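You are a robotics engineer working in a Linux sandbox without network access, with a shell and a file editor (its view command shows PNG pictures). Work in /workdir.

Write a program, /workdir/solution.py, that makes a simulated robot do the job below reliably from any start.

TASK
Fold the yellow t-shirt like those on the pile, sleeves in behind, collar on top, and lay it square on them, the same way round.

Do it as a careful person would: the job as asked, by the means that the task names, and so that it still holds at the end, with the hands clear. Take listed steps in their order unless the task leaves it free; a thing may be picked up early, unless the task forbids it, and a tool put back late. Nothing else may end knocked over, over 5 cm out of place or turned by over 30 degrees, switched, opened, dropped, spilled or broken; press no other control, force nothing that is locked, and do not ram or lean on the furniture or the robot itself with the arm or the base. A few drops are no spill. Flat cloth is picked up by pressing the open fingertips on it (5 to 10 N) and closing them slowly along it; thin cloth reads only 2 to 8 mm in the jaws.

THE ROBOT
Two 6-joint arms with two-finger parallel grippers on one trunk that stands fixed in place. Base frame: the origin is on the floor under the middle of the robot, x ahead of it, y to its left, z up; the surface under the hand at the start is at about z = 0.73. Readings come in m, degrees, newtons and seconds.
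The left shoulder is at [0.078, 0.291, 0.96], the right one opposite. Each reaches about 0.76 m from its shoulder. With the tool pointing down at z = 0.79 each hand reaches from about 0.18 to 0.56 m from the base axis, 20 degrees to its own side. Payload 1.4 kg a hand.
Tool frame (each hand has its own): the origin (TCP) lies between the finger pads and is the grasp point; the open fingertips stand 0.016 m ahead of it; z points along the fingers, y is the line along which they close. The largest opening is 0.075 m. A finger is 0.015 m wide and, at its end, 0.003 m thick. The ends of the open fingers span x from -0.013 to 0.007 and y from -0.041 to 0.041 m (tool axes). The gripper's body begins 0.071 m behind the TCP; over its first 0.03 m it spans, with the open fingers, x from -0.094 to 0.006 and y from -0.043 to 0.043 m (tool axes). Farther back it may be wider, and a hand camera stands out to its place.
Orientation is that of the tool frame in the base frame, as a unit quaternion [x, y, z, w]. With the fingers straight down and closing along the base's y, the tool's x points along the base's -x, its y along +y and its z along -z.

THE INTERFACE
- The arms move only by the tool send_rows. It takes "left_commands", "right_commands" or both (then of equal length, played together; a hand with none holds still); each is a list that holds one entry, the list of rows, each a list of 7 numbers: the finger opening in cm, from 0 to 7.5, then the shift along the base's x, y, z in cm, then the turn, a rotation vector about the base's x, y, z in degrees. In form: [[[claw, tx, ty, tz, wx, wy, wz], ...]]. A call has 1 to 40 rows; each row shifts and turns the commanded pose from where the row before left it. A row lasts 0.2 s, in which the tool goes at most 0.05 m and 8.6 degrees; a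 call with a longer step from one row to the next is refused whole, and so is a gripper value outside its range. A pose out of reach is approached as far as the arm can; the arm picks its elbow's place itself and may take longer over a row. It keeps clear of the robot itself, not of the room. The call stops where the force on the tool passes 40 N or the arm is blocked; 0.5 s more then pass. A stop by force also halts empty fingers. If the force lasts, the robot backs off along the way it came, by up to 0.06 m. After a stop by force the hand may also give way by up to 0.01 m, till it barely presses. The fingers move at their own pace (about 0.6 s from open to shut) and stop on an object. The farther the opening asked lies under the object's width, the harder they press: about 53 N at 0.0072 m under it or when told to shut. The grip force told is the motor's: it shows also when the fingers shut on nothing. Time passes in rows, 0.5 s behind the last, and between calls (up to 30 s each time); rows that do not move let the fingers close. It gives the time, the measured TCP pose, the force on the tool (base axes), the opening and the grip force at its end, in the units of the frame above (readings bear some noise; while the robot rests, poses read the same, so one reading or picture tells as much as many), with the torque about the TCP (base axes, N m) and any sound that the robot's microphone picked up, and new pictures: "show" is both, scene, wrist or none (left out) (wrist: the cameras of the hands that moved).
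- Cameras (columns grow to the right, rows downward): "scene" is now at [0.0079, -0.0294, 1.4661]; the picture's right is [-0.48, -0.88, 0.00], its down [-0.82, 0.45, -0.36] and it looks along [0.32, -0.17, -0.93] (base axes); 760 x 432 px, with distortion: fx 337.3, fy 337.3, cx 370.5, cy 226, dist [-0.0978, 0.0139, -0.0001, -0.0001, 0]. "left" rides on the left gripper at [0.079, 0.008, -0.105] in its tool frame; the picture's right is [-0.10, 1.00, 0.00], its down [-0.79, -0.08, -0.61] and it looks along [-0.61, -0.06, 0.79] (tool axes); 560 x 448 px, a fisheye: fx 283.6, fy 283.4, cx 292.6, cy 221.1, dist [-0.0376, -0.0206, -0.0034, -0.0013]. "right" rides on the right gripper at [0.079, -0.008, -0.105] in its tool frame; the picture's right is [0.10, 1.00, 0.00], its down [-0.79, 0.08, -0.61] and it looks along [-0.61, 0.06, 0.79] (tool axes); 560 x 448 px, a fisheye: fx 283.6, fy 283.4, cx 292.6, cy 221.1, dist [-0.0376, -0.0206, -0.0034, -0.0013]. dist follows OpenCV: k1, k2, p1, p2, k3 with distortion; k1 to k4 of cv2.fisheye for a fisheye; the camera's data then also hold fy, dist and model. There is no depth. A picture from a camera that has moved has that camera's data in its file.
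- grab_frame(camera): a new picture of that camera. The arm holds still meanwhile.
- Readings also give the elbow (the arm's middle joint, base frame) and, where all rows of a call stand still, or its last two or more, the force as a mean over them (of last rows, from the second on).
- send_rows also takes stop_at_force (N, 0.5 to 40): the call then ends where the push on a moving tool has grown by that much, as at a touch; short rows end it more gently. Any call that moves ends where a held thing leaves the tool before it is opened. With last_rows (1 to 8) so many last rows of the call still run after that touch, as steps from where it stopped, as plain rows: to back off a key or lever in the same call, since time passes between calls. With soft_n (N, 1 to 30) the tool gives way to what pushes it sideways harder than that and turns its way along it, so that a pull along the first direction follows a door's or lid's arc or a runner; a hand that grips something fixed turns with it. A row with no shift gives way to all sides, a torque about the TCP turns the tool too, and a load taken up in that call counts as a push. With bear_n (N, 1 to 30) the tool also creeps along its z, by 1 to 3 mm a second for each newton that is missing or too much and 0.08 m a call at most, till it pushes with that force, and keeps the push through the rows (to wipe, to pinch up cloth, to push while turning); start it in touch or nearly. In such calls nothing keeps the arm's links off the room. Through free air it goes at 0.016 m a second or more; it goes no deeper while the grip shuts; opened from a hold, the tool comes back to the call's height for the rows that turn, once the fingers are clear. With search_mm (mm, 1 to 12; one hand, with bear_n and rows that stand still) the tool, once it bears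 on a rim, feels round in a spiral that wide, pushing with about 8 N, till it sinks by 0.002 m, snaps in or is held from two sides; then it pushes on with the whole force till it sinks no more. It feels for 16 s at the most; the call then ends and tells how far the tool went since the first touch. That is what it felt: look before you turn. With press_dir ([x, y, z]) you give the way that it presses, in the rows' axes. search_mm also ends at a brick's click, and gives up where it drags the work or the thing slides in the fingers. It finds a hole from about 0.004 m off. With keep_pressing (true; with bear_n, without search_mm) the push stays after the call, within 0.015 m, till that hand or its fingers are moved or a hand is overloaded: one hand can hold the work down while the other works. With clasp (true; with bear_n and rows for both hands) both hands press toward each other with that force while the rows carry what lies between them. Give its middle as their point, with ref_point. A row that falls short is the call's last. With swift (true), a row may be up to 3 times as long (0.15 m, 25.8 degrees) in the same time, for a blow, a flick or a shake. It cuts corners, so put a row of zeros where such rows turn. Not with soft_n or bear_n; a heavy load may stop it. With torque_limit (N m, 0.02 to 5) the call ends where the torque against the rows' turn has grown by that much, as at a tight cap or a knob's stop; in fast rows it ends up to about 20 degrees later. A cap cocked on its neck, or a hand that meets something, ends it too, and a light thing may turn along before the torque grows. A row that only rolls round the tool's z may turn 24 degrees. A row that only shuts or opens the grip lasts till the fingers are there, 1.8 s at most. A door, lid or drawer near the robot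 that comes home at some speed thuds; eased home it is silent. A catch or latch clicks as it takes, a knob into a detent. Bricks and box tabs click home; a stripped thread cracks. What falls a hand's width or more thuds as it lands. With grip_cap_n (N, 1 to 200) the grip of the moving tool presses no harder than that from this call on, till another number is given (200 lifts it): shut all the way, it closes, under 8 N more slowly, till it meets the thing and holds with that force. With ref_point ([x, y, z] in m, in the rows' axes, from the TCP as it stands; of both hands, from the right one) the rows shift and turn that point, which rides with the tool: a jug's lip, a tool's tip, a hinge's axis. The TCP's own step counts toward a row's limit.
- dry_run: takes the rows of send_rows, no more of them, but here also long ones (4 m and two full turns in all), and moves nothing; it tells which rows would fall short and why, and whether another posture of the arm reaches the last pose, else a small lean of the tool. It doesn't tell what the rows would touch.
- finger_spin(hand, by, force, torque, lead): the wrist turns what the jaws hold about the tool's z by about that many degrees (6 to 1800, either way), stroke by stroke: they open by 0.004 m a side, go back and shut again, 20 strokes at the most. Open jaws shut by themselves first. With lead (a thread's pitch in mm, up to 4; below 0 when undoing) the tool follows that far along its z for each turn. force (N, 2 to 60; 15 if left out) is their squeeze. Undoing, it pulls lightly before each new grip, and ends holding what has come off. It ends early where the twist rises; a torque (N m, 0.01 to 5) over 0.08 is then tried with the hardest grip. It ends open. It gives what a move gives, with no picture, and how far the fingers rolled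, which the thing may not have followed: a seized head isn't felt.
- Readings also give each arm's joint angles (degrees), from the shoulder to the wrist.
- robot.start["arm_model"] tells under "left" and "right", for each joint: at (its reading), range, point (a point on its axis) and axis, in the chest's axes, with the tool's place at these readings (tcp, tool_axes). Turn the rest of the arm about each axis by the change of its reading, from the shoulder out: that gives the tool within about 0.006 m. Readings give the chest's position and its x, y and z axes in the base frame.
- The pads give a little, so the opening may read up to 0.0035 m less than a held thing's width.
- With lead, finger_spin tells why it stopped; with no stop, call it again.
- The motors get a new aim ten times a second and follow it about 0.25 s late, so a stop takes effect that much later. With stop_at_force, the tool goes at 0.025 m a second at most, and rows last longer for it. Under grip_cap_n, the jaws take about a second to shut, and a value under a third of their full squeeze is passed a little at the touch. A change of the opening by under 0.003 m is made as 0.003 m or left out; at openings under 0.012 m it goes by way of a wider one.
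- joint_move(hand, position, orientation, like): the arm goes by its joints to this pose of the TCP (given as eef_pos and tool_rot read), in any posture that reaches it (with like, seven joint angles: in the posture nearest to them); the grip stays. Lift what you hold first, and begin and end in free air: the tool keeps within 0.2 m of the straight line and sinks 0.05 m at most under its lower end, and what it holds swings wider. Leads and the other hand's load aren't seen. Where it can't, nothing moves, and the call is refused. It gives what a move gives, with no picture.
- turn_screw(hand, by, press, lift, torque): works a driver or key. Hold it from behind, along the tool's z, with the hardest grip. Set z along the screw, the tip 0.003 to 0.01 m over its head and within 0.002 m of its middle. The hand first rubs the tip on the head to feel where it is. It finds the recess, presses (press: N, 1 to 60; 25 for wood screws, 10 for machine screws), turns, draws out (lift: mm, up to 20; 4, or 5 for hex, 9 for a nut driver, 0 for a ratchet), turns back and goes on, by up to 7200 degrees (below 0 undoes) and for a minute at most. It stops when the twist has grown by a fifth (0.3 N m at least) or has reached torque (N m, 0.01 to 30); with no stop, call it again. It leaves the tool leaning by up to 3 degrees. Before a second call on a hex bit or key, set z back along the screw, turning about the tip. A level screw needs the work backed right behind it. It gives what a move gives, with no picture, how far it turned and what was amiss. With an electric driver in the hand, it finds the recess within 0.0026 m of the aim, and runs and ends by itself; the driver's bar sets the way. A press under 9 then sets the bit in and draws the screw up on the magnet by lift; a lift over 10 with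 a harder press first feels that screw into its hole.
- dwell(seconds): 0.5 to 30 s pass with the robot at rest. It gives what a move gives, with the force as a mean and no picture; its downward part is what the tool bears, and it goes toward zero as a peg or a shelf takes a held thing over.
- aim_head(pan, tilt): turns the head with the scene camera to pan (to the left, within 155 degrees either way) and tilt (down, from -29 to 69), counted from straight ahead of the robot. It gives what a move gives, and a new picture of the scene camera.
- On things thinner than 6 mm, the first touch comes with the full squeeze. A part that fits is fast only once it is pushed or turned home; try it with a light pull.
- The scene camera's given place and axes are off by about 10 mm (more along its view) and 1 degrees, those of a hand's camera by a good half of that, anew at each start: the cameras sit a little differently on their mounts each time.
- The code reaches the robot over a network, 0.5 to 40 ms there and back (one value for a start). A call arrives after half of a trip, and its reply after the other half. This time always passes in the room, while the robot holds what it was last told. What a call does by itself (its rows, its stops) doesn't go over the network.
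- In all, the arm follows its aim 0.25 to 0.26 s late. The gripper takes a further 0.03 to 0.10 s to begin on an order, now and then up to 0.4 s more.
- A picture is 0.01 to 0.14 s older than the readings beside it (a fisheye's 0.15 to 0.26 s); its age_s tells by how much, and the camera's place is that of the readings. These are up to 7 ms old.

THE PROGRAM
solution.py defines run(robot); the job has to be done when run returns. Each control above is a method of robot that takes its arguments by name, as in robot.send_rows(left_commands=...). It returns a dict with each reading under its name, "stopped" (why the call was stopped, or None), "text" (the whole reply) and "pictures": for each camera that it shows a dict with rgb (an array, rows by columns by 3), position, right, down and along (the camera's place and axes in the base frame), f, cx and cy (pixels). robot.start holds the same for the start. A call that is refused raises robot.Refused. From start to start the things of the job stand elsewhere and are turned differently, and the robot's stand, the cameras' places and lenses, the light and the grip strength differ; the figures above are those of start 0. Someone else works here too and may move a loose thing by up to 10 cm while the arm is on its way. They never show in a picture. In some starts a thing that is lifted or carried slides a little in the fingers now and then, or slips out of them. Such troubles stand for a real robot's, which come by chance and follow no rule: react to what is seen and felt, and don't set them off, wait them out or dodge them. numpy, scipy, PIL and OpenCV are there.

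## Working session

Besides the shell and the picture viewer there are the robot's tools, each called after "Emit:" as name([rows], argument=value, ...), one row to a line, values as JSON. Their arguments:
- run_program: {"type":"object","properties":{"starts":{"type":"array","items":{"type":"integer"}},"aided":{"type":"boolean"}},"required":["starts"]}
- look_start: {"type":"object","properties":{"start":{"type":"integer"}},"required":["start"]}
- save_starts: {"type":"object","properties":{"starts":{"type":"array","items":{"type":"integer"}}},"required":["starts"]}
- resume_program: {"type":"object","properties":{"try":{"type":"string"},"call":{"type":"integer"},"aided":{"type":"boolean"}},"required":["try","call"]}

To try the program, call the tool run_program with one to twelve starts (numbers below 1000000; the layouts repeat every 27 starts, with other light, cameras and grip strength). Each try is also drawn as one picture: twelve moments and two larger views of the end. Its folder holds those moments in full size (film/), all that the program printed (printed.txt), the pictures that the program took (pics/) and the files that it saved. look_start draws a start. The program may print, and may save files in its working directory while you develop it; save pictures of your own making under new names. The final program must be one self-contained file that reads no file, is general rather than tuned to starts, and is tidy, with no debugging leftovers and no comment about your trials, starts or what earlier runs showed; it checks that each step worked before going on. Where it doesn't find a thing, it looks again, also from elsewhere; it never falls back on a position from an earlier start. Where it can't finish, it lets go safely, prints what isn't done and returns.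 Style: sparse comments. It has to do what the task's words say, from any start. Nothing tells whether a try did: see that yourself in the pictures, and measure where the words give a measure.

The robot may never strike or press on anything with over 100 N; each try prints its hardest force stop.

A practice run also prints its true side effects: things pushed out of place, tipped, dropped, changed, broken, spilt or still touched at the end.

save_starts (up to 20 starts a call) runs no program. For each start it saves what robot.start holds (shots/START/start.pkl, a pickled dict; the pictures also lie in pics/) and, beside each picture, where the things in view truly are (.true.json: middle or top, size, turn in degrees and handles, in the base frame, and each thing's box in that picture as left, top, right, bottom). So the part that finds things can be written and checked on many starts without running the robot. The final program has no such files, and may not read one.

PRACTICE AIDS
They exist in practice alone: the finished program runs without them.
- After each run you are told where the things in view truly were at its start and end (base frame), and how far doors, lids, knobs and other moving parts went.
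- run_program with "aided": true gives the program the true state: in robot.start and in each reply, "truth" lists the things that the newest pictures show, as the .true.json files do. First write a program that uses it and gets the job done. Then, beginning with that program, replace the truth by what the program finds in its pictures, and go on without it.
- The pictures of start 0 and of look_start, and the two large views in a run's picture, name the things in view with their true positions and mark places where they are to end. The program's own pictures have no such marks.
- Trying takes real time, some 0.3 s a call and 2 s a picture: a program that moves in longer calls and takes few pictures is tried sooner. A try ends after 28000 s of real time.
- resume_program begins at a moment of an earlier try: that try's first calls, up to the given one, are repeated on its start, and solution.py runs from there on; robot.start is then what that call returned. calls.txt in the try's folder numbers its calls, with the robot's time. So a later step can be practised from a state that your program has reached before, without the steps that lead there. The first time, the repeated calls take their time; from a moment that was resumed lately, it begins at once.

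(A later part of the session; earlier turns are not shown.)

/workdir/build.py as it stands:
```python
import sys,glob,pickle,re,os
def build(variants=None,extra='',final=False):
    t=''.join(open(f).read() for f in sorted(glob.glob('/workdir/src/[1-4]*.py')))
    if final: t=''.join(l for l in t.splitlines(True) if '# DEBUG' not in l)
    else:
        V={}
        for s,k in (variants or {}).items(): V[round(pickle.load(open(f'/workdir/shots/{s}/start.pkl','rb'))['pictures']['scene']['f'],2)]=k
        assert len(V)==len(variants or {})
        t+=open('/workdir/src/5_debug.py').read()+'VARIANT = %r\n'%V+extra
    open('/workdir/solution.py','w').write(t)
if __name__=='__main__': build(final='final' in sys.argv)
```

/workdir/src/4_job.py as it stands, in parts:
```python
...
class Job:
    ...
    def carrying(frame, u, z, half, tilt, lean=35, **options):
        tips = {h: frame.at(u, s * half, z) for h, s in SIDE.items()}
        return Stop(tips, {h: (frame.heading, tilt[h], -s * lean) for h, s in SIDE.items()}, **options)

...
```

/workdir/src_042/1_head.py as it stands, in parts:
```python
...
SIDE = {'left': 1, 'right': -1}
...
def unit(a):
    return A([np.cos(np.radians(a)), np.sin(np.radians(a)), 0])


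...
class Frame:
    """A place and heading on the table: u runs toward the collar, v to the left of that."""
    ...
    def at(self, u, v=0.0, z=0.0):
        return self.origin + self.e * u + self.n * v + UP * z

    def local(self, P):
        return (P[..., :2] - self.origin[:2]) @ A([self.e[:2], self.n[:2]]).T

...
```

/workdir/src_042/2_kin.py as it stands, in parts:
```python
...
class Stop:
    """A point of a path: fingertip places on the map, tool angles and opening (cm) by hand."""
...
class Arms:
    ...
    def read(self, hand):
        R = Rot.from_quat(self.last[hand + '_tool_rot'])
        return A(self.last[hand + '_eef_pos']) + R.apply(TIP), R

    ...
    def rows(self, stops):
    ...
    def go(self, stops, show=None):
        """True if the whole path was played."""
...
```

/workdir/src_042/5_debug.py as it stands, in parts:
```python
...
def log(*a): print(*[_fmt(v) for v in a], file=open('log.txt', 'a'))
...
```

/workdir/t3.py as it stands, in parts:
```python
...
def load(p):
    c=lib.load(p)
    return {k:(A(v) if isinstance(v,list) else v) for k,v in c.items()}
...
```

View /workdir/v/b.png

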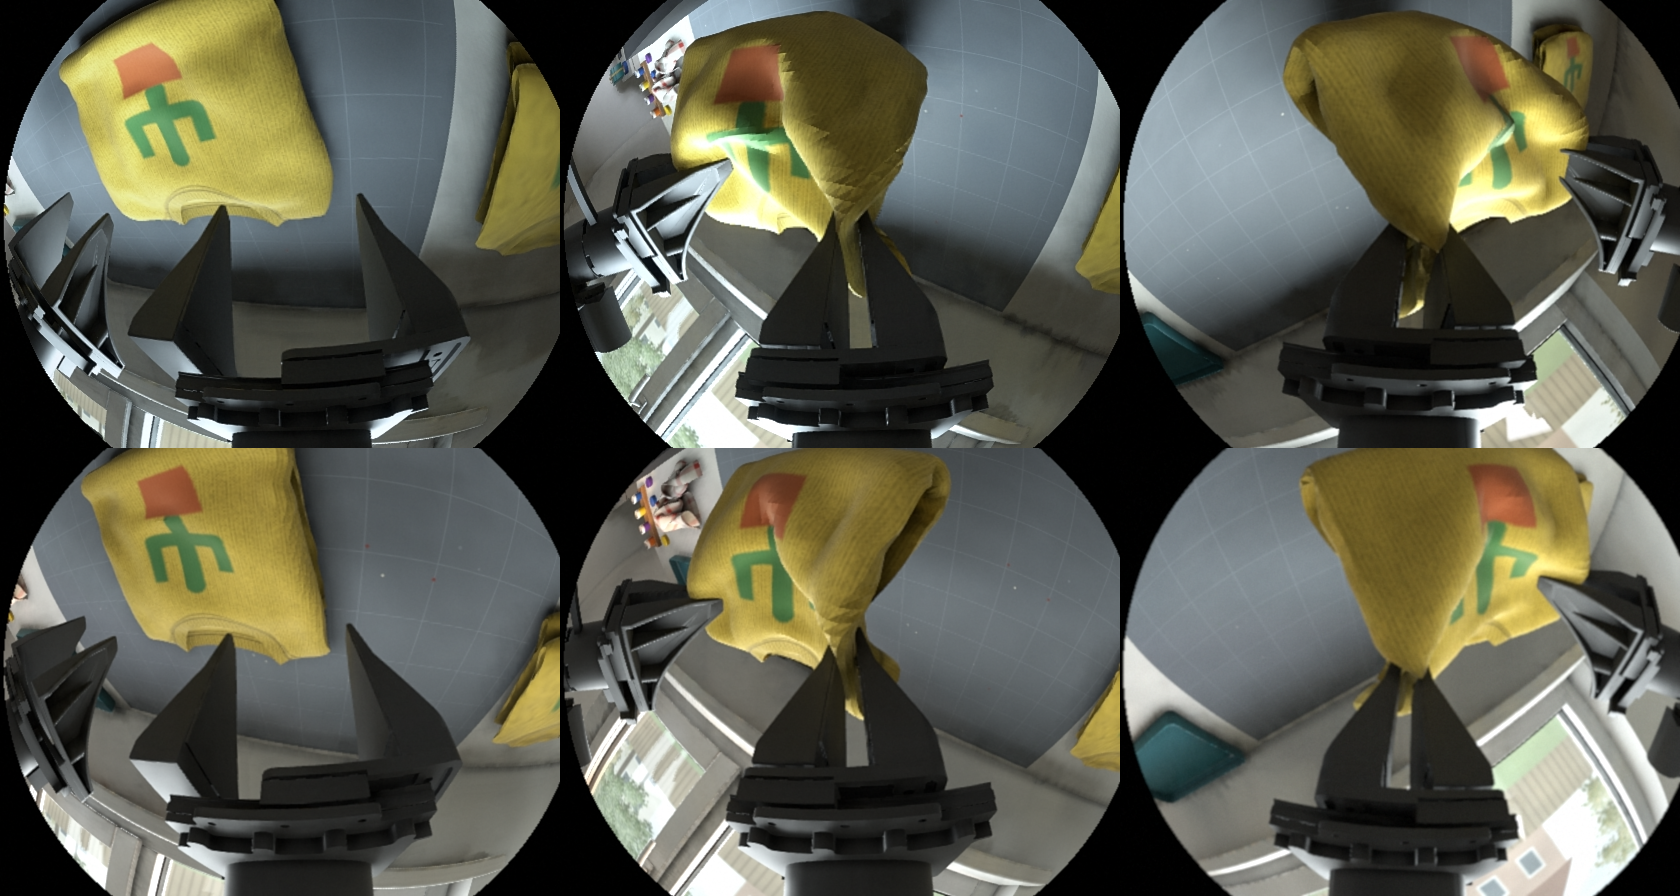

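```bash
cd /workdir && cat lz.py; cat > ll.py <<'E'
import sys,glob,json,re,numpy as np,solution as S
# lower layer at the gather, in the packet's frame
for run in sys.argv[1].split(','):
  for d in sorted(glob.glob(f'runs/{run}_start*')):
    L=open(d+'/log.txt').read(); m=re.findall(r'#packet (\S+) (\S+) (\S+) (\S+)',L)
    if not m: continue
    o,h,sides,ln=m[0]; F=S.Frame(eval(o),float(h)); sides=np.array(eval(sides))
    P=sorted(glob.glob(d+'/p*look_fold_half_scene.json'))
    T=json.load(open(P[-1])).get('truth') or []; t=[t for t in T if t['name']=='yellow t-shirt']
    if not t: continue
    t=t[0]; c=np.array(t['corners']); 
    # truth frame offset: compare corner mean
    own=F.local(np.array(t['own_corners']))*1000; cc=F.local(c)*1000; nk=F.local(np.array(t['neck']))*1000
    near=cc[np.argsort(cc[:,0])][:2]; near=near[np.argsort(-near[:,1])]
    Q=sorted(glob.glob(d+'/p*_lift_scene.json')); z=''
    if Q:
        t2=[t for t in json.load(open(Q[-1])).get('truth') or [] if t['name']=='yellow t-shirt']
        if t2: z=' liftz %4d %4d'%tuple(1000*np.array(t2[0]['own_corners'])[:2,2]-900)
    g=re.findall(r'gather .*g ([\d.]+)/([1-9]\d*) .*g ([\d.]+)/([1-9]\d*)',L); g=g[-1] if g else ''
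    lf=re.findall(r'lift .*g ([\d.]+)/(\d+) .*g ([\d.]+)/(\d+)',L)[-1]
    print(d[5:].ljust(13),'hemL %4d %4d hemR %4d %4d'%tuple(own[:2].ravel()),'near %4d %4d %4d %4d'%tuple(near.ravel()),'nk %3d %3d'%tuple(nk),'edge %3d %4d'%tuple(sides[2]*1000),'len',ln,z,' '.join(g),'>',lf[0],lf[2])
E
python3 ll.py 039,042,044
```

```text
import sys,glob,json,re,numpy as np,solution as S
def T(p): return json.load(open(p))['truth']
def tt(p): return [t for t in T(p) if t['name']=='yellow t-shirt'][0]
for run in sys.argv[1].split(','):
  for d in sorted(glob.glob(f'runs/{run}_start*')):
    try:
        t=tt(sorted(glob.glob(d+'/p*lift_scene.json'))[-1]); L=open(d+'/log.txt').read()
        m=re.findall(r'#packet \[(.*?),(.*?),.*?\] (\S+) (\[\[.*\]\])',L)[-1]; F=S.Frame((float(m[0]),float(m[1])),float(m[2])); w=np.array(eval(m[3]))
        t0=tt(sorted(glob.glob(d+'/p*look_fold_half_scene.json'))[-1]); G=S.Frame(t0['centre'],F.heading); H=S.Frame(t['centre'],F.heading)
        o=np.array(t['own_corners']); o0=np.array(t0['own_corners'])
        print(d[5:].ljust(12),'half %3d'%((w[2,0]-w[2,1])*500),'before',' '.join('%4d,%4d'%tuple(G.local(p)*1000) for p in o0[:2]),' lifted',' '.join('%4d,%4d,%4d'%(*H.local(p)*1000,1000*(p[2]-t['top_z'])) for p in o[:2]),' cz %d'%(1000*(t['centre'][2]-t['top_z'])))
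    except Exception as e: print(d,repr(e))
039_start0    hemL   26   80 hemR   39  -52 near -109   72 -100  -79 nk  96   5 edge  94  -94 len 0.223  liftz    1  -19 7.9 20 8.9 15 > 7.8 8.5
039_start12   hemL   23   55 hemR   30  -23 near -115   84 -111  -72 nk  97  14 edge  92  -94 len 0.224  liftz  -20  -32 7.4 19 8.3 44 > 7.4 8.0
039_start13   hemL   39   53 hemR   31  -30 near -105   86 -105  -56 nk 101  -5 edge  87  -91 len 0.221  liftz  -13  -36 7.9 20 7.4 16 > 7.6 7.0
039_start16   hemL   31   41 hemR   20  -67 near -114   74 -117  -82 nk  78   7 edge  91  -91 len 0.216  liftz  -21  -17 8.2 19 8.2 54 > 7.7 8.0
039_start18   hemL   39   51 hemR   56  -18 near -106   72  -96  -72 nk  97  -3 edge  92  -89 len 0.219  liftz  -25  -42 6.3 46 6.1 44 > 6.1 6.0
039_start19   hemL   36   54 hemR   30   -6 near -115   86 -110  -67 nk  94  11 edge  93  -87 len 0.222  liftz  -33  -40 6.5 14 7.8 13 > 6.1 7.5
039_start2    hemL   26   28 hemR   44  -30 near -126   48 -109  -96 nk  75 -15 edge  94  -84 len 0.207  liftz  -30  -35 8.0 12 7.4 46 > 7.5 7.0
039_start20   hemL   40   39 hemR   26  -32 near -111   65 -122  -76 nk  84 -17 edge  84  -83 len 0.219  liftz  -16  -34 7.8 10 7.5 11 > 7.1 7.1
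039_start23   hemL   26   85 hemR   21  -47 near -115   90 -121  -84 nk  79  -2 edge  96  -96 len 0.222  liftz   -3  -20 7.5 28 8.1 21 > 7.3 7.9
039_start4    hemL   54   44 hemR   28  -42 near  -83  105 -105  -69 nk 109  -3 edge  99 -104 len 0.226  liftz  -27  -21 7.7 52 8.7 23 > 7.4 8.4
039_start7    hemL   44   60 hemR   57  -26 near  -96   62  -78  -93 nk 115  -3 edge 100  -92 len 0.222  liftz  -10  -31 7.7 21 8.0 54 > 7.5 7.8
039_start9    hemL   42   26 hemR   13  -43 near -100   74 -120  -80 nk 101 -12 edge  90  -92 len 0.227  liftz  -24  -31 8.4 16 7.2 14 > 8.0 6.8
042_start108  hemL   23   55 hemR   10  -30 near -107   85 -111  -70 nk 102  -3 edge  93  -93 len 0.234  liftz   -8 -133 8.4 14 7.5 6 > 8.1 4.8
042_start109  hemL   37   17 hemR   29  -49 near -110   70 -114  -86 nk  95 -17 edge  91  -93 len 0.220  liftz  -41  -24 6.8 13 8.4 17 > 6.4 8.0
042_start110  hemL   11   66 hemR   18  -31 near -132   78 -128  -75 nk  78   5 edge  95  -94 len 0.225  liftz   -5  -36 8.0 18 7.3 16 > 8.0 7.3
042_start115  hemL   30   22 hemR   27  -31 near -105   80 -110  -82 nk  87 -14 edge  93  -93 len 0.208  liftz  -28  -31 8.4 21 8.6 23 > 8.2 8.4
042_start120  hemL   -2   55 hemR   33  -42 near -134   62 -100  -90 nk  80  15 edge  87  -92 len 0.231  liftz   -9  -12 6.8 12 8.7 20 > 6.8 8.4
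042_start121  hemL    8   34 hemR   11  -22 near -115   60 -103  -84 nk 102 -18 edge  83  -86 len 0.231  liftz  -17  -30 8.4 23 7.6 10 > 8.4 7.2
042_start122  hemL   51   29 hemR   31  -69 near -103   78 -106  -73 nk  91  -6 edge  92  -92 len 0.213  liftz  -25  -13 8.4 18 8.7 20 > 8.1 8.4
042_start125  hemL   11   52 hemR   24   -8 near -134   67 -114  -94 nk  75  -2 edge 101  -95 len 0.217  liftz  -20  -56 8.6 26 7.6 19 > 8.4 7.2
042_start127  hemL    4   66 hemR   18  -27 near -123  100 -112  -56 nk  97  22 edge  88  -90 len 0.237  liftz  -17  -26 7.5 22 8.1 14 > 7.2 7.8
042_start132  hemL   61   44 hemR   57  -25 near  -93   85  -97  -71 nk  98  12 edge  87  -89 len 0.207  liftz  -31  -31 7.0 15 7.3 20 > 6.9 7.0
042_start133  hemL    7   92 hemR   47  -27 near -128   50  -90  -93 nk  95  15 edge 106  -97 len 0.239  liftz    4  -33 6.3 56 7.9 47 > 6.3 7.9
042_start134  hemL   39   45 hemR   16  -21 near -114   87 -126  -47 nk  84  10 edge  82  -85 len 0.219  liftz  -28  -25 7.6 10 7.6 14 > 7.3 7.3
044_start108  hemL   46   43 hemR   28  -28 near  -87   88 -112  -64 nk 100 -14 edge  93  -97 len 0.217  liftz  -11  -31 8.1 14 8.1 47 > 7.5 8.1
044_start111  hemL   56   45 hemR   57  -18 near -101   85  -97  -72 nk  95  11 edge  97  -92 len 0.216  liftz  -30  -39 8.7 15 7.7 17 > 8.0 7.1
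044_start112  hemL   40   26 hemR   30  -18 near -118   86 -114  -74 nk  73   5 edge  94  -94 len 0.206  liftz -167  -41 7.0 11 8.7 18 > 6.8 8.5
044_start114  hemL   48   41 hemR   38  -28 near -113   76 -120  -66 nk  70  18 edge  89  -89 len 0.202  liftz  -41  -38 8.3 14 7.8 14 > 7.7 7.4
044_start116  hemL   47   10 hemR   43  -42 near -112   59 -116  -85 nk  84 -17 edge  84  -86 len 0.211  liftz  -30  -25 7.4 8 6.5 12 > 7.0 6.0
044_start117  hemL   70   53 hemR   35  -37 near  -98   74 -112  -80 nk  83  -7 edge  88  -92 len 0.211  liftz  -24  -34 8.7 14 6.5 15 > 7.7 6.5
044_start120  hemL   38   51 hemR   40  -43 near -113   77 -113  -70 nk  76   7 edge  97  -95 len 0.208  liftz  -25  -18 8.4 14 8.7 17 > 8.0 8.4
044_start121  hemL   65   22 hemR   48  -64 near  -93   65 -104  -74 nk  90 -21 edge  92  -95 len 0.209  liftz  -25  -38 7.6 15 8.0 16 > 7.2 7.6
044_start123  hemL   51   10 hemR   48  -43 near -103   74 -113  -89 nk  82  -2 edge  85  -88 len 0.200  liftz  -36  -33 7.2 14 7.2 13 > 6.8 7.2
044_start125  hemL   40   30 hemR   27  -16 near -115   76 -115  -83 nk  59   0 edge  90  -88 len 0.198  liftz  -28  -57 7.6 15 7.6 46 > 7.2 7.4
044_start127  hemL   27   84 hemR   39   -2 near -119   88 -100  -55 nk  89  13 edge  90  -89 len 0.220  liftz   -7  -39 7.5 22 7.5 13 > 7.2 7.2
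044_start133  hemL   52   27 hemR   48  -40 near  -99   77 -110  -67 nk  87  -6 edge  84  -92 len 0.207  liftz  -31  -28 8.3 16 7.9 18 > 8.3 7.6
```

```bash
cd /workdir && cut -c1-260 runs/044_start112/calls.txt | sed -n 32,44p; cat gj.py | head -30; ls runs/044_start112/film; cat gs.py | head -40
```

```text
32 85.3 s send_rows
33 87.4 s send_rows
34 90.3 s send_rows
35 95.4 s send_rows
36 97.4 s send_rows
37 100.8 s send_rows
38 103.2 s send_rows
39 104.1 s send_rows
40 107.8 s send_rows
41 110.1 s send_rows
42 116.1 s send_rows
43 118.7 s send_rows
44 121.8 s send_rows
import sys,glob,re
for run in sys.argv[1].split(','):
  for d in sorted(glob.glob(f'runs/{run}_start*')):
    L=open(d+'/log.txt').read().split('\n'); I=[i for i,l in enumerate(L) if l.startswith('gather')]
    if len(I)<4: continue
    loc=[L[I[0]+1],L[I[0]+2]]; out=d[5:].ljust(12)
    for k,h in enumerate('lr'):
        try:
            m=re.search(r' d \[(.*?)\] rot \[(.*?)\] k (\S+)',loc[k]); out+=' | %s dz%3s rot %-9s'%(h,m[1].split(',')[2],m[2])
            for i in I[1:4]:
                g=re.search(r'\| '+h+r' \S+ \S+ (\S+) \((\S+) (\S+) (\S+)\) e\S+ Fz (\S+)',L[i]); out+=' %s/%2s/%3s F%2s'%(g[1][2:],g[3],g[4],g[5])
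        except Exception as e: out+=' ?'
    print(out,'JAM' if 'limit at' in L[I[3]+1] else '')
00_0s.png
01_4s.png
02_22s.png
03_36s.png
04_52s.png
05_65s.png
06_81s.png
07_90s.png
08_108s.png
09_116s.png
10_133s.png
11_138s.png
import sys,glob,re,numpy as np
rows=[]
for run in sys.argv[1].split(','):
  for d in sorted(glob.glob(f'runs/{run}_start*')):
    L=open(d+'/log.txt').read()
    if '#packet' not in L: continue
    L=L[L.index('#packet'):].split('\n'); sides=eval(re.search(r'(\[\[.*\]\])',L[0])[1]); w=sides[2][0]-sides[2][1]
    G=[l for l in L if l.startswith('gather')]; loc=[l for l in L if 'locate' in l][:2]
    if len(G)<3: continue
    for h in 'lr':
        def P(l):
            m=re.search(r'\| '+h+r' (\S+) (\S+) (\S+) \((\S+) (\S+) (\S+)\) e\[(.*?),(.*?),(.*?)\] Fz (\S+) g (.*?)/(\d+)',l); return [float(x) for x in m.groups()] if m else None
        a,b,c=P(G[0]),P(G[1]),P(G[2]); lo=[l for l in loc if 'locate '+h in l][0]; m=re.search(r'd \[.*?,.*?,(.*?)\] rot \[(.*?),.*k (\S+)',lo)
        if not c or c[10]>20: continue
        s=1 if h=='r' else -1
        rows.append((c[10],'%s %s w%3d g%4.1f/%2d | dz%3s rot%3d k%s | touch z%3d tilt%3d lean%3d F%2d | end z%3d lean%3d F%2d ey%3d'%(d[5:].replace('_start',' ').ljust(6),h,w*1000,c[10],c[11],m[1],s*int(m[2]),m[3],b[2]*1000-730,b[4],s*b[5],b[9],c[2]*1000-730,s*c[5],c[9],-s*c[7])))
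rows.sort()
k=int(sys.argv[2])
for r in rows[:k]+[(0,'...')]+rows[k::4]: print(r[1])
print(len(rows))
```

```bash
cd /workdir && cat > rg.py <<'E'
import sys
from build import build
extra='''
def _work(self):
    arms=self.arms; self.eye=np.zeros(3)
    packet,half,tilt=Frame((0.346,-0.016),-2.9),0.094,dict(left=12,right=11); inner=dict.fromkeys(SIDE,0.044)
    arms.skew=dict(left=4.5,right=1.8)
    def stop(hands, share=1.0, press=0.0, z=0.0, out=0.0, **options):
        tips, angles, claw = {}, {}, {}
        for h in hands:
            gap = np.interp(share, [0, 1], [0.016, min(0.075, half - inner[h] + 0.016)]) if share >= 0 else 0.01
            slant = np.interp(gap, [0.015, 0.056], self.leans)
            across, up, _ = unit(slant) * gap / 2
            tips[h] = packet.at(0, SIDE[h] * (inner[h] + out + across - self.lead * np.interp(share, [0, 0.35, 0.85, 1], [0.3, 1, 1, 0])), 0.003 + z + up)
            angles[h], claw[h] = (packet.heading, tilt[h], -slant * SIDE[h]), 100 * gap * (share >= 0)
        return Stop(tips, angles, claw, press, **options)
    arms.rows([stop(SIDE,1,4)])
    sh=[*np.linspace(1,0,12),-1]
    for part in (sh[:1],sh[1:4],sh[4:7],sh[7:10],sh[10:]):
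        arms.go([stop(SIDE,s,4) for s in part],'wrist')
    for z,lean in ((0.025,25),(0.045,30),(0.08,35)):
        arms.go([self.carrying(packet,-0.005,z,0.048,tilt,lean,rows=3)],'both')
Job.work=_work
Job.tidy=lambda s:None
'''
build(extra=extra)
E
python3 rg.py
```

```text
(no output)
```

Emit:
resume_program(try="044_start112", call=39, aided=true)

```text
start 112: the program ran to its end; ended at 118 s after 8 calls; force stops 0; side effects: class tee is still touched; picture: runs/045_start112/film.png
truly, at the start (base frame, m): yellow t-shirt middle [0.401, -0.084, 0.732], its own corners (two of the hem, then the upper outer ends) [[0.202, 0.074, 0.732], [0.19, -0.227, 0.732], [0.493, -0.318, 0.733], [0.51, 0.142, 0.733]], the middle of its top edge [0.581, -0.091, 0.732], 100% lying open; folded yellow t-shirt middle [0.351, 0.29, 0.76], turned -82.0 degrees; folded yellow t-shirt middle [0.344, 0.297, 0.74], turned -85.0 degrees; checked towel middle [0.256, -0.541, 0.752], its own corners [[0.225, -0.435, 0.731], [0.184, -0.504, 0.731], [0.321, -0.659, 0.731], [0.336, -0.485, 0.737]], 22% lying open; teal tray middle [0.522, -0.56, 0.742], turned -90.0 degrees
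truly, at the end (base frame, m): yellow t-shirt middle [0.309, -0.018, 0.779], its own corners (two of the hem, then the upper outer ends) [[0.378, -0.019, 0.741], [0.358, -0.052, 0.771], [0.368, -0.024, 0.749], [0.375, -0.003, 0.751]], the middle of its top edge [0.403, -0.02, 0.773], 24% lying open; folded yellow t-shirt middle [0.351, 0.29, 0.76], turned -82.0 degrees; folded yellow t-shirt middle [0.344, 0.297, 0.74], turned -85.0 degrees
truly, parts that move: door lever turns from 0 (shut) to 40 (open) degrees: -0 at the start, -0 to -0 on the way, -0 at the end
```

```bash
cd /workdir; cut -c1-220 runs/045_start112/log.txt; python3 - <<'E'
from PIL import Image
import glob
P=sorted(glob.glob('runs/045_start112/p??_*left.png')); R=sorted(glob.glob('runs/045_start112/p??_*right.png'))
W=Image.new('RGB',(440*4,330*4))
for j,Q in enumerate((P,R)):
  for i,p in enumerate(Q): W.paste(Image.open(p).crop((70,20,510,350)),(440*(i%4),330*(i//4+2*j)))
W.save('v/b.png')
E
```

```text
variant {}
_work            r452 t104.8 | l 0.336 0.060 0.743 (-2 12 -17) e[-14,-1,3] Fz 3 g 65.7/0 | r 0.323 -0.081 0.737 (-3 11 10) e[-19,11,-3] Fz 6 g 66.2/0
_work            r468 t106.9 | l 0.333 0.057 0.741 (-2 11 -15) e[-16,15,2] Fz 5 g 52.5/1 | r 0.321 -0.074 0.735 (-3 11 8) e[-22,0,-4] Fz 6 g 52.4/0
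_work            r485 t109.0 | l 0.332 0.050 0.740 (-2 11 -16) e[-17,16,2] Fz 9 g 39.0/1 | r 0.322 -0.064 0.735 (-3 11 11) e[-21,3,-3] Fz 7 g 37.7/0
_work            r502 t111.0 | l 0.331 0.040 0.740 (-2 11 -20) e[-17,8,3] Fz 6 g 25.2/0 | r 0.324 -0.056 0.734 (-3 11 14) e[-20,8,-2] Fz 5 g 24.2/0
_work            r518 t112.5 | l 0.333 0.030 0.743 (-2 12 -24) e[-15,1,8] Fz 6 g 4.8/57 | r 0.329 -0.046 0.736 (-2 12 18) e[-15,15,2] Fz 6 g 6.8/57
_work            r536 t114.0 | l 0.325 0.034 0.755 (-2 11 -28) e[-18,2,0] Fz -2 g 4.8/57 | r 0.319 -0.053 0.746 (-3 11 21) e[-20,11,-9] Fz -1 g 6.8/57
  #truth corners [[0.225,-0.085],[0.392,-0.099],[0.394,0.065],[0.227,0.073]] own [[0.379,0.001],[0.364,-0.037],[0.379,-0.007],[0.362,-0.022]] neck [0.408,-0.017] top 0.783 pile [([0.351, 0.29], 8.0), ([0.344, 0.297], 5.0
_work            r557 t116.1 | l 0.326 0.033 0.774 (-2 11 -33) e[-17,1,-1] Fz -1 g 4.7/56 | r 0.315 -0.056 0.765 (-3 10 25) e[-23,8,-10] Fz -1 g 6.8/57
  #truth corners [[0.225,-0.088],[0.39,-0.102],[0.388,0.07],[0.229,0.071]] own [[0.378,-0.001],[0.359,-0.043],[0.375,-0.009],[0.362,-0.022]] neck [0.404,-0.019] top 0.800 pile [([0.351, 0.29], 8.0), ([0.344, 0.297], 5.0)
_work            r577 t117.9 | l 0.328 0.034 0.807 (-2 11 -38) e[-16,2,-3] Fz -2 g 4.7/57 | r 0.316 -0.056 0.800 (-3 11 30) e[-22,8,-10] Fz -2 g 6.8/57
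  #truth corners [[0.234,-0.096],[0.39,-0.103],[0.39,0.07],[0.24,0.062]] own [[0.378,-0.019],[0.358,-0.052],[0.368,-0.024],[0.375,-0.003]] neck [0.403,-0.02] top 0.834 pile [([0.351, 0.29], 8.0), ([0.344, 0.297], 5.0)]
```

View /workdir/v/b.png

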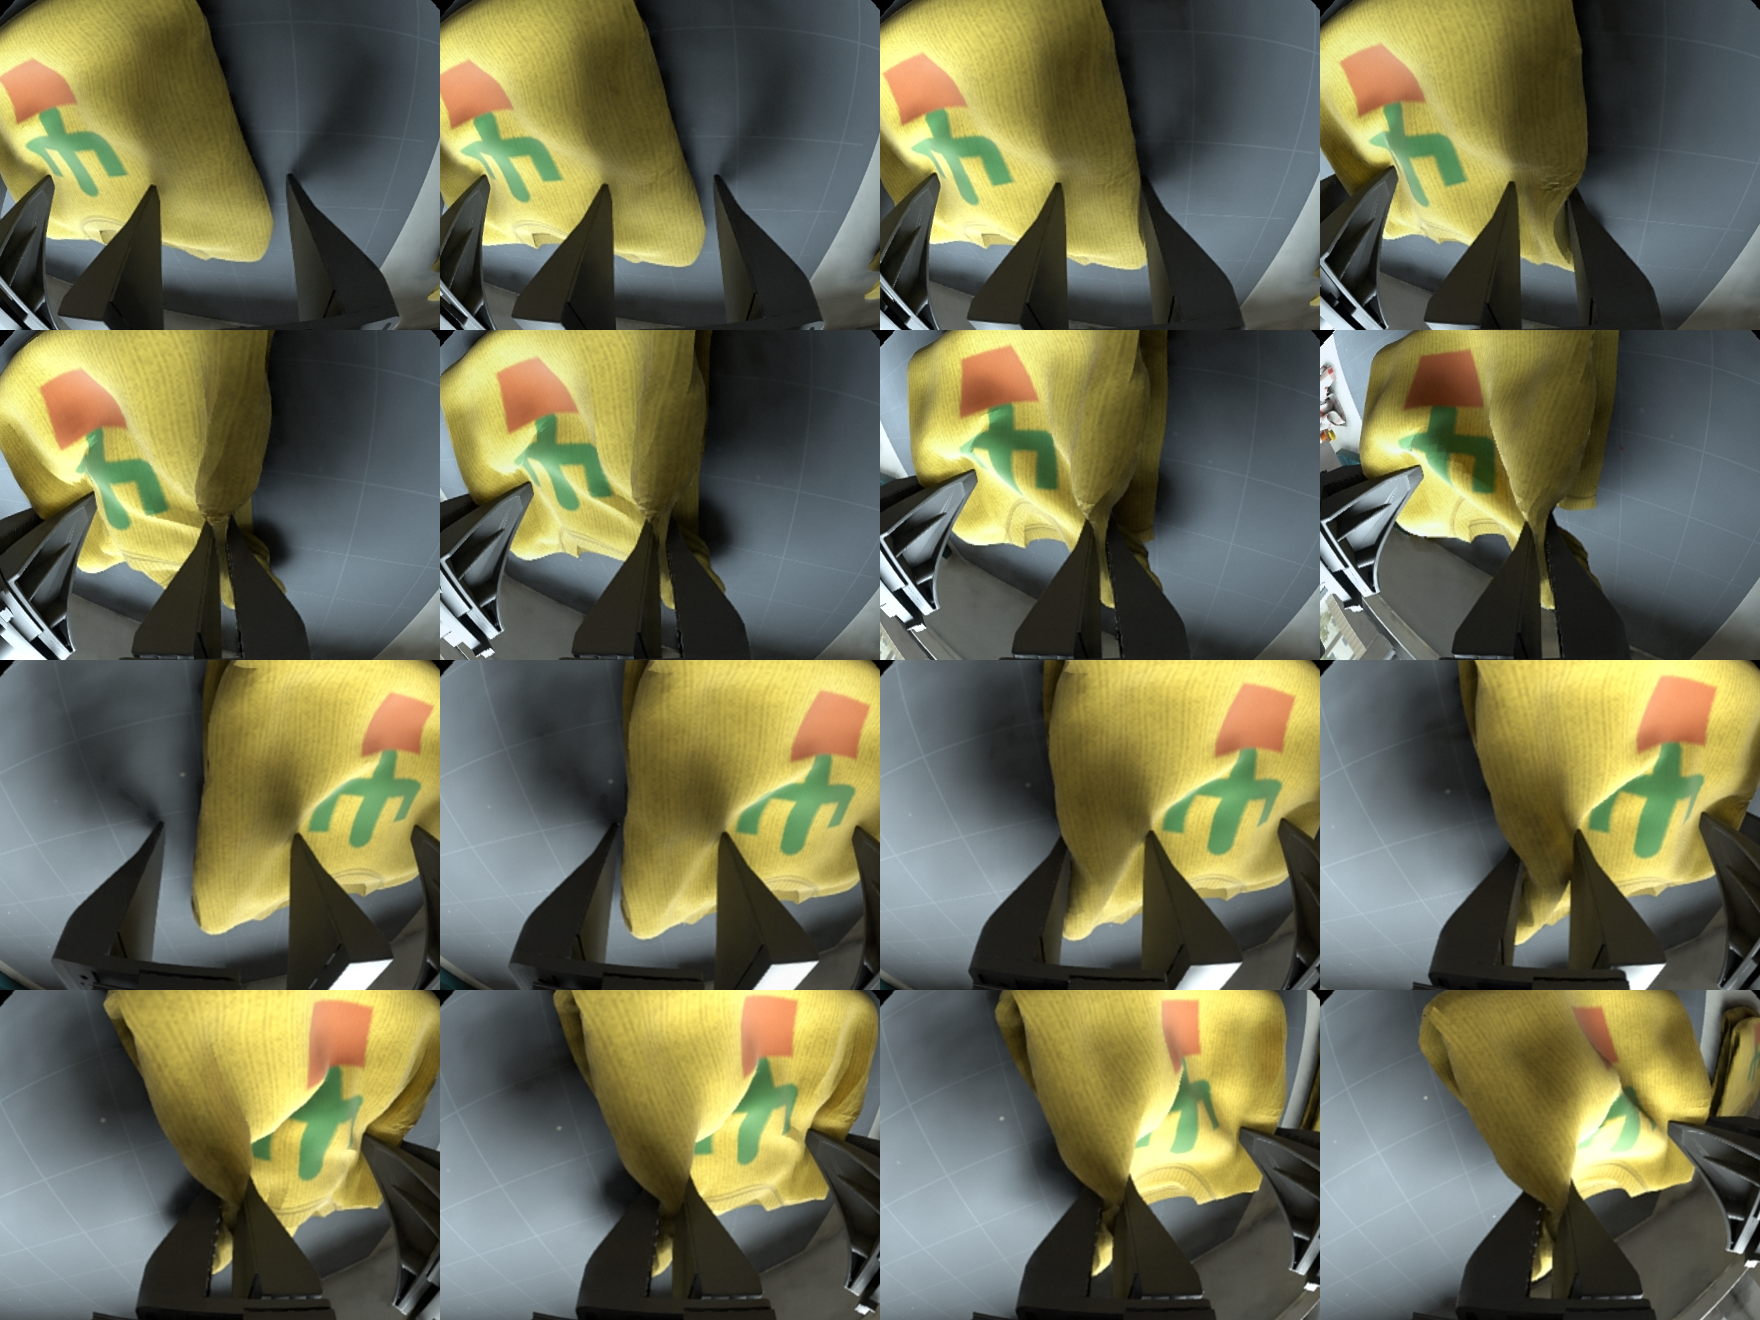

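```bash
cd /workdir && cat > sq.py <<'E'
import sys,glob,re,json,numpy as np
rows=[]
for run in sys.argv[1].split(','):
  for d in sorted(glob.glob(f'runs/{run}_start*')):
    L=open(d+'/log.txt').read()
    if '#packet' not in L: continue
    G=L[L.index('#packet'):].split('\n'); C=L[L.index('#lens'):].split('\n')
    g=[l for l in G if l.startswith('gather')]
    if len(g)<4: continue
    Q=sorted(glob.glob(d+'/p*_lift_scene.json')); t2=[t for t in json.load(open(Q[-1])).get('truth') or [] if t['name']=='yellow t-shirt'] if Q else []
    for k,h in enumerate('lr'):
        s=1 if h=='r' else -1
        def rot(X):
            m=re.search(r' d \[(.*?)\] rot \[(.*?)\] k (\S+)',[l for l in X if 'locate '+h in l][0]); return s*int(m[2].split(',')[0]),int(m[1].split(',')[2]),float(m[3])
        def P(l):
            m=re.search(r'\| '+h+r' (\S+) (\S+) (\S+) \((\S+) (\S+) (\S+)\) e\[(.*?),(.*?),(.*?)\] Fz (\S+) g (.*?)/(\d+)',l); return [float(x) for x in m.groups()] if m else None
        a,b=rot(C),rot(G); p,q=P(g[2]),P(g[3])
        z=1000*t2[0]['own_corners'][k][2]-900 if t2 else 0
        rows.append((s*p[5]+a[0],d[5:].replace('_start',' '),h,a[0],b[0],b[2],s*p[5],p[4],p[9],q[9],q[10],q[11],z,p[2]*1000-730,q[2]*1000-730))
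rows.sort()
for r in rows: print('lean_by_cal %3d %-8s %s cal %2d gat %2d k%.2f read %2d tilt %2d F %2d %2d  g %4.1f/%2d hemz %4d  z %d %d'%r)
X=np.array([r[3:5] for r in rows]); print(len(X),X.mean(0),X.std(0),np.corrcoef(X.T)[0,1],(X[:,0]-X[:,1]).std())
E
python3 sq.py 035,039,042,044
```

```text
lean_by_cal  10 042 110  l cal  0 gat -1 k1.00 read 10 tilt 11 F  0  8  g  8.0/18 hemz   -5  z 14 8
lean_by_cal  10 044 111  r cal  1 gat  2 k0.93 read  9 tilt 13 F  1  6  g  7.7/17 hemz  -39  z 4 3
lean_by_cal  11 035 19   r cal -2 gat -1 k1.00 read 13 tilt 19 F  3  0  g 57.6/ 0 hemz -134  z 15 17
lean_by_cal  11 042 120  r cal  0 gat  0 k0.98 read 11 tilt 10 F  1  9  g  8.7/20 hemz  -12  z 10 9
lean_by_cal  11 044 112  r cal  1 gat  2 k1.00 read 10 tilt 11 F  6  5  g  8.7/18 hemz  -41  z 7 6
lean_by_cal  11 044 120  l cal  2 gat  2 k0.97 read  9 tilt 11 F  1  8  g  8.4/14 hemz  -25  z 5 3
lean_by_cal  12 035 12   r cal  0 gat -1 k0.97 read 12 tilt 11 F  3  8  g  8.6/46 hemz  -21  z 10 12
lean_by_cal  12 039 0    l cal  4 gat  4 k0.85 read  8 tilt 22 F  1  3  g 42.6/ 1 hemz    1  z 0 -3
lean_by_cal  12 039 12   l cal  3 gat  2 k0.96 read  9 tilt 13 F  2  5  g  7.4/19 hemz  -20  z 6 5
lean_by_cal  12 039 20   l cal  3 gat  2 k0.99 read  9 tilt 11 F  2  4  g  7.8/10 hemz  -16  z 6 1
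lean_by_cal  12 039 4    l cal  0 gat -2 k0.81 read 12 tilt 11 F  2  8  g  7.7/52 hemz  -27  z 11 11
lean_by_cal  12 039 7    r cal  2 gat  2 k0.98 read 10 tilt 15 F  5  6  g  8.0/54 hemz  -31  z 6 4
lean_by_cal  12 042 108  l cal  4 gat  4 k0.95 read  8 tilt 15 F  1  5  g  8.4/14 hemz   -8  z 4 -1
lean_by_cal  12 042 109  l cal -1 gat -1 k0.97 read 13 tilt 15 F  4  5  g  6.8/13 hemz  -41  z 9 10
lean_by_cal  12 042 121  l cal  2 gat  2 k0.86 read 10 tilt 12 F  2  6  g  8.4/23 hemz  -17  z 6 6
lean_by_cal  12 042 133  r cal  0 gat -1 k0.99 read 12 tilt  9 F  3  6  g  7.9/47 hemz  -33  z 11 10
lean_by_cal  12 044 108  l cal  4 gat  4 k0.92 read  8 tilt  7 F  0  5  g  8.1/14 hemz  -11  z 7 -1
lean_by_cal  12 044 111  l cal  0 gat -1 k0.94 read 12 tilt 11 F  4  5  g  8.7/15 hemz  -30  z 9 9
lean_by_cal  12 044 116  l cal  2 gat  1 k1.00 read 10 tilt 11 F  0  7  g  7.4/ 8 hemz  -30  z 6 5
lean_by_cal  12 044 116  r cal  1 gat  2 k1.00 read 11 tilt 27 F  2  8  g  6.5/12 hemz  -25  z 12 9
lean_by_cal  12 044 121  r cal -2 gat -3 k0.94 read 14 tilt  9 F  4  8  g  8.0/16 hemz  -38  z 11 12
lean_by_cal  12 044 133  l cal  3 gat  2 k0.96 read  9 tilt 11 F  3  5  g  8.3/16 hemz  -31  z 4 2
lean_by_cal  13 035 16   l cal -1 gat -3 k0.98 read 14 tilt 12 F  4  7  g  7.8/23 hemz  -27  z 10 13
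lean_by_cal  13 035 18   l cal  3 gat  1 k0.97 read 10 tilt 11 F  2  6  g  8.5/16 hemz  -18  z 5 3
lean_by_cal  13 035 19   l cal  4 gat  3 k0.85 read  9 tilt 20 F  2  1  g 57.1/ 0 hemz    7  z 0 -2
lean_by_cal  13 035 20   r cal  0 gat -1 k1.00 read 13 tilt 13 F  3  9  g  8.5/18 hemz  -43  z 12 9
lean_by_cal  13 035 23   r cal  1 gat  0 k0.99 read 12 tilt 14 F  4  7  g  7.3/23 hemz  -30  z 9 8
lean_by_cal  13 035 7    l cal  2 gat  0 k0.96 read 11 tilt 16 F  2  6  g  7.5/18 hemz  -22  z 5 3
lean_by_cal  13 035 7    r cal  2 gat  1 k0.89 read 11 tilt 16 F  4  6  g  7.0/16 hemz  -33  z 6 6
lean_by_cal  13 035 9    l cal  0 gat -2 k0.89 read 13 tilt 11 F  3  6  g  8.4/12 hemz  -29  z 11 10
lean_by_cal  13 035 9    r cal  3 gat  2 k0.87 read 10 tilt 27 F  9  6  g  6.8/14 hemz  -26  z 4 2
lean_by_cal  13 039 12   r cal  0 gat -1 k0.98 read 13 tilt 11 F  4  6  g  8.3/44 hemz  -32  z 11 12
lean_by_cal  13 039 16   l cal  0 gat -2 k0.98 read 13 tilt 12 F  4  6  g  8.2/19 hemz  -21  z 9 9
lean_by_cal  13 039 2    l cal -1 gat -2 k0.93 read 14 tilt 11 F  5  5  g  8.0/12 hemz  -30  z 10 9
lean_by_cal  13 039 2    r cal  0 gat -1 k0.95 read 13 tilt 17 F  3  8  g  7.4/46 hemz  -35  z 14 18
lean_by_cal  13 039 20   r cal  0 gat -1 k1.00 read 13 tilt 14 F  4  7  g  7.5/11 hemz  -34  z 10 10
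lean_by_cal  13 039 4    r cal  3 gat  2 k0.97 read 10 tilt 11 F  6  5  g  8.7/23 hemz  -21  z 8 6
lean_by_cal  13 039 7    l cal  2 gat  1 k0.94 read 11 tilt 16 F  4  5  g  7.7/21 hemz  -10  z 5 3
lean_by_cal  13 039 9    r cal  2 gat  1 k0.89 read 11 tilt 21 F  1  7  g  7.2/14 hemz  -31  z 6 3
lean_by_cal  13 042 108  r cal -2 gat -4 k0.94 read 15 tilt 28 F  3  6  g  7.5/ 6 hemz -133  z 17 12
lean_by_cal  13 042 110  r cal  0 gat -3 k0.89 read 13 tilt 17 F  7  8  g  7.3/16 hemz  -36  z 13 12
lean_by_cal  13 042 115  l cal  2 gat  1 k0.93 read 11 tilt 16 F  4  4  g  8.4/21 hemz  -28  z 4 3
lean_by_cal  13 042 120  l cal  3 gat  1 k0.96 read 10 tilt 11 F  1  6  g  6.8/12 hemz   -9  z 7 3
lean_by_cal  13 042 125  r cal  0 gat -4 k1.00 read 13 tilt 14 F 15 11  g  7.6/19 hemz  -56  z 13 15
lean_by_cal  13 042 132  r cal  0 gat -1 k0.95 read 13 tilt 23 F  5  5  g  7.3/20 hemz  -31  z 13 13
lean_by_cal  13 042 133  l cal  3 gat  1 k0.92 read 10 tilt 11 F  2  4  g  6.3/56 hemz    4  z 7 2
lean_by_cal  13 042 134  r cal -1 gat -2 k0.92 read 14 tilt  8 F  2  6  g  7.6/14 hemz  -25  z 9 9
lean_by_cal  13 044 114  r cal -1 gat -3 k0.93 read 14 tilt 14 F  5  6  g  7.8/14 hemz  -38  z 11 11
lean_by_cal  13 044 117  r cal  2 gat  1 k0.85 read 11 tilt 23 F  2  8  g  6.5/15 hemz  -34  z 4 3
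lean_by_cal  13 044 120  r cal  0 gat -2 k0.95 read 13 tilt 12 F  3  7  g  8.7/17 hemz  -18  z 10 9
lean_by_cal  13 044 133  r cal -1 gat -2 k0.91 read 14 tilt  6 F  4  6  g  7.9/18 hemz  -28  z 9 9
lean_by_cal  14 035 0    l cal  6 gat  4 k0.88 read  8 tilt 15 F  1  4  g  6.9/14 hemz  -20  z 4 -2
lean_by_cal  14 035 0    r cal -1 gat -4 k0.93 read 15 tilt 28 F  4  7  g  7.9/50 hemz  -29  z 17 16
lean_by_cal  14 035 13   l cal  3 gat  0 k0.95 read 11 tilt 12 F  2  5  g  7.6/50 hemz  -17  z 8 8
lean_by_cal  14 035 16   r cal  2 gat  0 k0.99 read 12 tilt 11 F  2  5  g  7.5/13 hemz  -38  z 7 6
lean_by_cal  14 035 18   r cal  2 gat  0 k0.86 read 12 tilt 25 F  4  5  g  7.0/16 hemz  -33  z 11 10
lean_by_cal  14 035 2    l cal -1 gat -5 k0.89 read 15 tilt 12 F  4  7  g  7.5/12 hemz  -38  z 11 9
lean_by_cal  14 035 20   l cal  3 gat  0 k0.91 read 11 tilt 10 F  2  5  g  6.8/14 hemz  -27  z 5 1
lean_by_cal  14 035 23   l cal  4 gat  2 k0.83 read 10 tilt 11 F  1  5  g  6.8/28 hemz   -5  z 3 -1
lean_by_cal  14 035 4    l cal  0 gat -3 k0.95 read 14 tilt 12 F  4  8  g  8.7/21 hemz  -14  z 12 11
lean_by_cal  14 039 0    r cal -1 gat -3 k0.91 read 15 tilt 28 F  5  1  g 40.9/ 0 hemz  -19  z 16 13
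lean_by_cal  14 039 13   l cal  3 gat  0 k0.94 read 11 tilt 12 F  4  6  g  7.9/20 hemz  -13  z 6 5
lean_by_cal  14 039 18   l cal  3 gat  1 k0.95 read 11 tilt 11 F  4  5  g  6.3/46 hemz  -25  z 6 6
lean_by_cal  14 039 18   r cal  2 gat  0 k0.95 read 12 tilt 23 F  3  7  g  6.1/44 hemz  -42  z 11 9
lean_by_cal  14 039 19   l cal  4 gat  2 k0.86 read 10 tilt 19 F  2  6  g  6.5/14 hemz  -33  z 0 -4
lean_by_cal  14 039 19   r cal -2 gat -4 k0.98 read 16 tilt 21 F  3  8  g  7.8/13 hemz  -40  z 16 15
lean_by_cal  14 039 23   l cal  4 gat  1 k0.84 read 10 tilt 11 F  1  5  g  7.5/28 hemz   -3  z 5 0
lean_by_cal  14 039 23   r cal  1 gat -2 k1.00 read 13 tilt 14 F  5  4  g  8.1/21 hemz  -20  z 10 10
lean_by_cal  14 039 9    l cal  0 gat -2 k0.90 read 14 tilt 18 F  4  7  g  8.4/16 hemz  -24  z 12 12
lean_by_cal  14 042 115  r cal  4 gat  2 k0.90 read 10 tilt 16 F  1  8  g  8.6/23 hemz  -31  z 6 5
lean_by_cal  14 042 121  r cal -2 gat -4 k0.98 read 16 tilt  9 F  4  6  g  7.6/10 hemz  -30  z 12 13
lean_by_cal  14 042 122  l cal -1 gat -3 k0.99 read 15 tilt 12 F  3  8  g  8.4/18 hemz  -25  z 13 12
lean_by_cal  14 042 122  r cal  1 gat -2 k1.00 read 13 tilt 12 F  4  5  g  8.7/20 hemz  -13  z 9 9
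lean_by_cal  14 042 134  l cal  0 gat -3 k0.98 read 14 tilt  4 F  4  7  g  7.6/10 hemz  -28  z 9 9
lean_by_cal  14 044 108  r cal -1 gat -3 k0.95 read 15 tilt 28 F  5  6  g  8.1/47 hemz  -31  z 17 15
lean_by_cal  14 044 114  l cal  0 gat -3 k0.99 read 14 tilt 13 F  4  7  g  8.3/14 hemz  -41  z 12 12
lean_by_cal  14 044 117  l cal  1 gat -2 k0.92 read 13 tilt 19 F  3  7  g  8.7/14 hemz  -24  z 12 11
lean_by_cal  14 044 121  l cal  2 gat  0 k0.91 read 12 tilt 12 F  3  6  g  7.6/15 hemz  -25  z 7 4
lean_by_cal  14 044 123  r cal  2 gat -1 k0.97 read 12 tilt 13 F  4  3  g  7.2/13 hemz  -33  z 6 4
lean_by_cal  14 044 125  l cal  3 gat  1 k0.88 read 11 tilt 11 F  3  6  g  7.6/15 hemz  -28  z 7 6
lean_by_cal  14 044 127  r cal -1 gat -4 k0.97 read 15 tilt 22 F  4  8  g  7.5/13 hemz  -39  z 16 17
lean_by_cal  15 035 12   l cal  3 gat  0 k0.94 read 12 tilt 14 F  2  8  g  7.0/28 hemz  -14  z 7 4
lean_by_cal  15 035 13   r cal -1 gat -4 k0.94 read 16 tilt 10 F  4  7  g  7.4/17 hemz  -35  z 13 12
lean_by_cal  15 035 2    r cal  0 gat -4 k0.97 read 15 tilt 18 F  4  6  g  8.4/45 hemz  -24  z 14 13
lean_by_cal  15 035 4    r cal  3 gat -1 k0.89 read 12 tilt 12 F  4  6  g  6.8/ 9 hemz -113  z 10 6
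lean_by_cal  15 039 13   r cal -1 gat -5 k0.89 read 16 tilt  9 F  2  9  g  7.4/16 hemz  -36  z 12 12
lean_by_cal  15 042 109  r cal  1 gat -3 k1.00 read 14 tilt 14 F  3  7  g  8.4/17 hemz  -24  z 11 11
lean_by_cal  15 042 125  l cal  5 gat  1 k0.97 read 10 tilt 11 F  2  6  g  8.6/26 hemz  -20  z 7 6
lean_by_cal  15 042 127  r cal -1 gat -4 k1.00 read 16 tilt 20 F  3  8  g  8.1/14 hemz  -26  z 16 15
lean_by_cal  15 042 132  l cal  2 gat -1 k0.91 read 13 tilt 27 F  6  5  g  7.0/15 hemz  -31  z 10 9
lean_by_cal  15 044 112  l cal -2 gat -5 k1.00 read 17 tilt 12 F  4  6  g  7.0/11 hemz -167  z 13 12
lean_by_cal  15 044 123  l cal  2 gat -1 k1.00 read 13 tilt 11 F  4  5  g  7.2/14 hemz  -36  z 9 8
lean_by_cal  15 044 125  r cal -1 gat -5 k0.99 read 16 tilt 14 F  3  9  g  7.6/46 hemz  -57  z 17 19
lean_by_cal  16 039 16   r cal  4 gat  0 k0.90 read 12 tilt 11 F  3  7  g  8.2/54 hemz  -17  z 7 6
lean_by_cal  16 042 127  l cal  6 gat  1 k0.85 read 10 tilt 18 F  1  4  g  7.5/22 hemz  -17  z 3 -1
lean_by_cal  16 044 127  l cal  5 gat  1 k0.78 read 11 tilt 18 F  1  5  g  7.5/22 hemz   -7  z 5 -2
96 [ 1.21875    -0.66666667] [1.97485825 2.28977194] 0.8246765310650587 1.297993577175515
```

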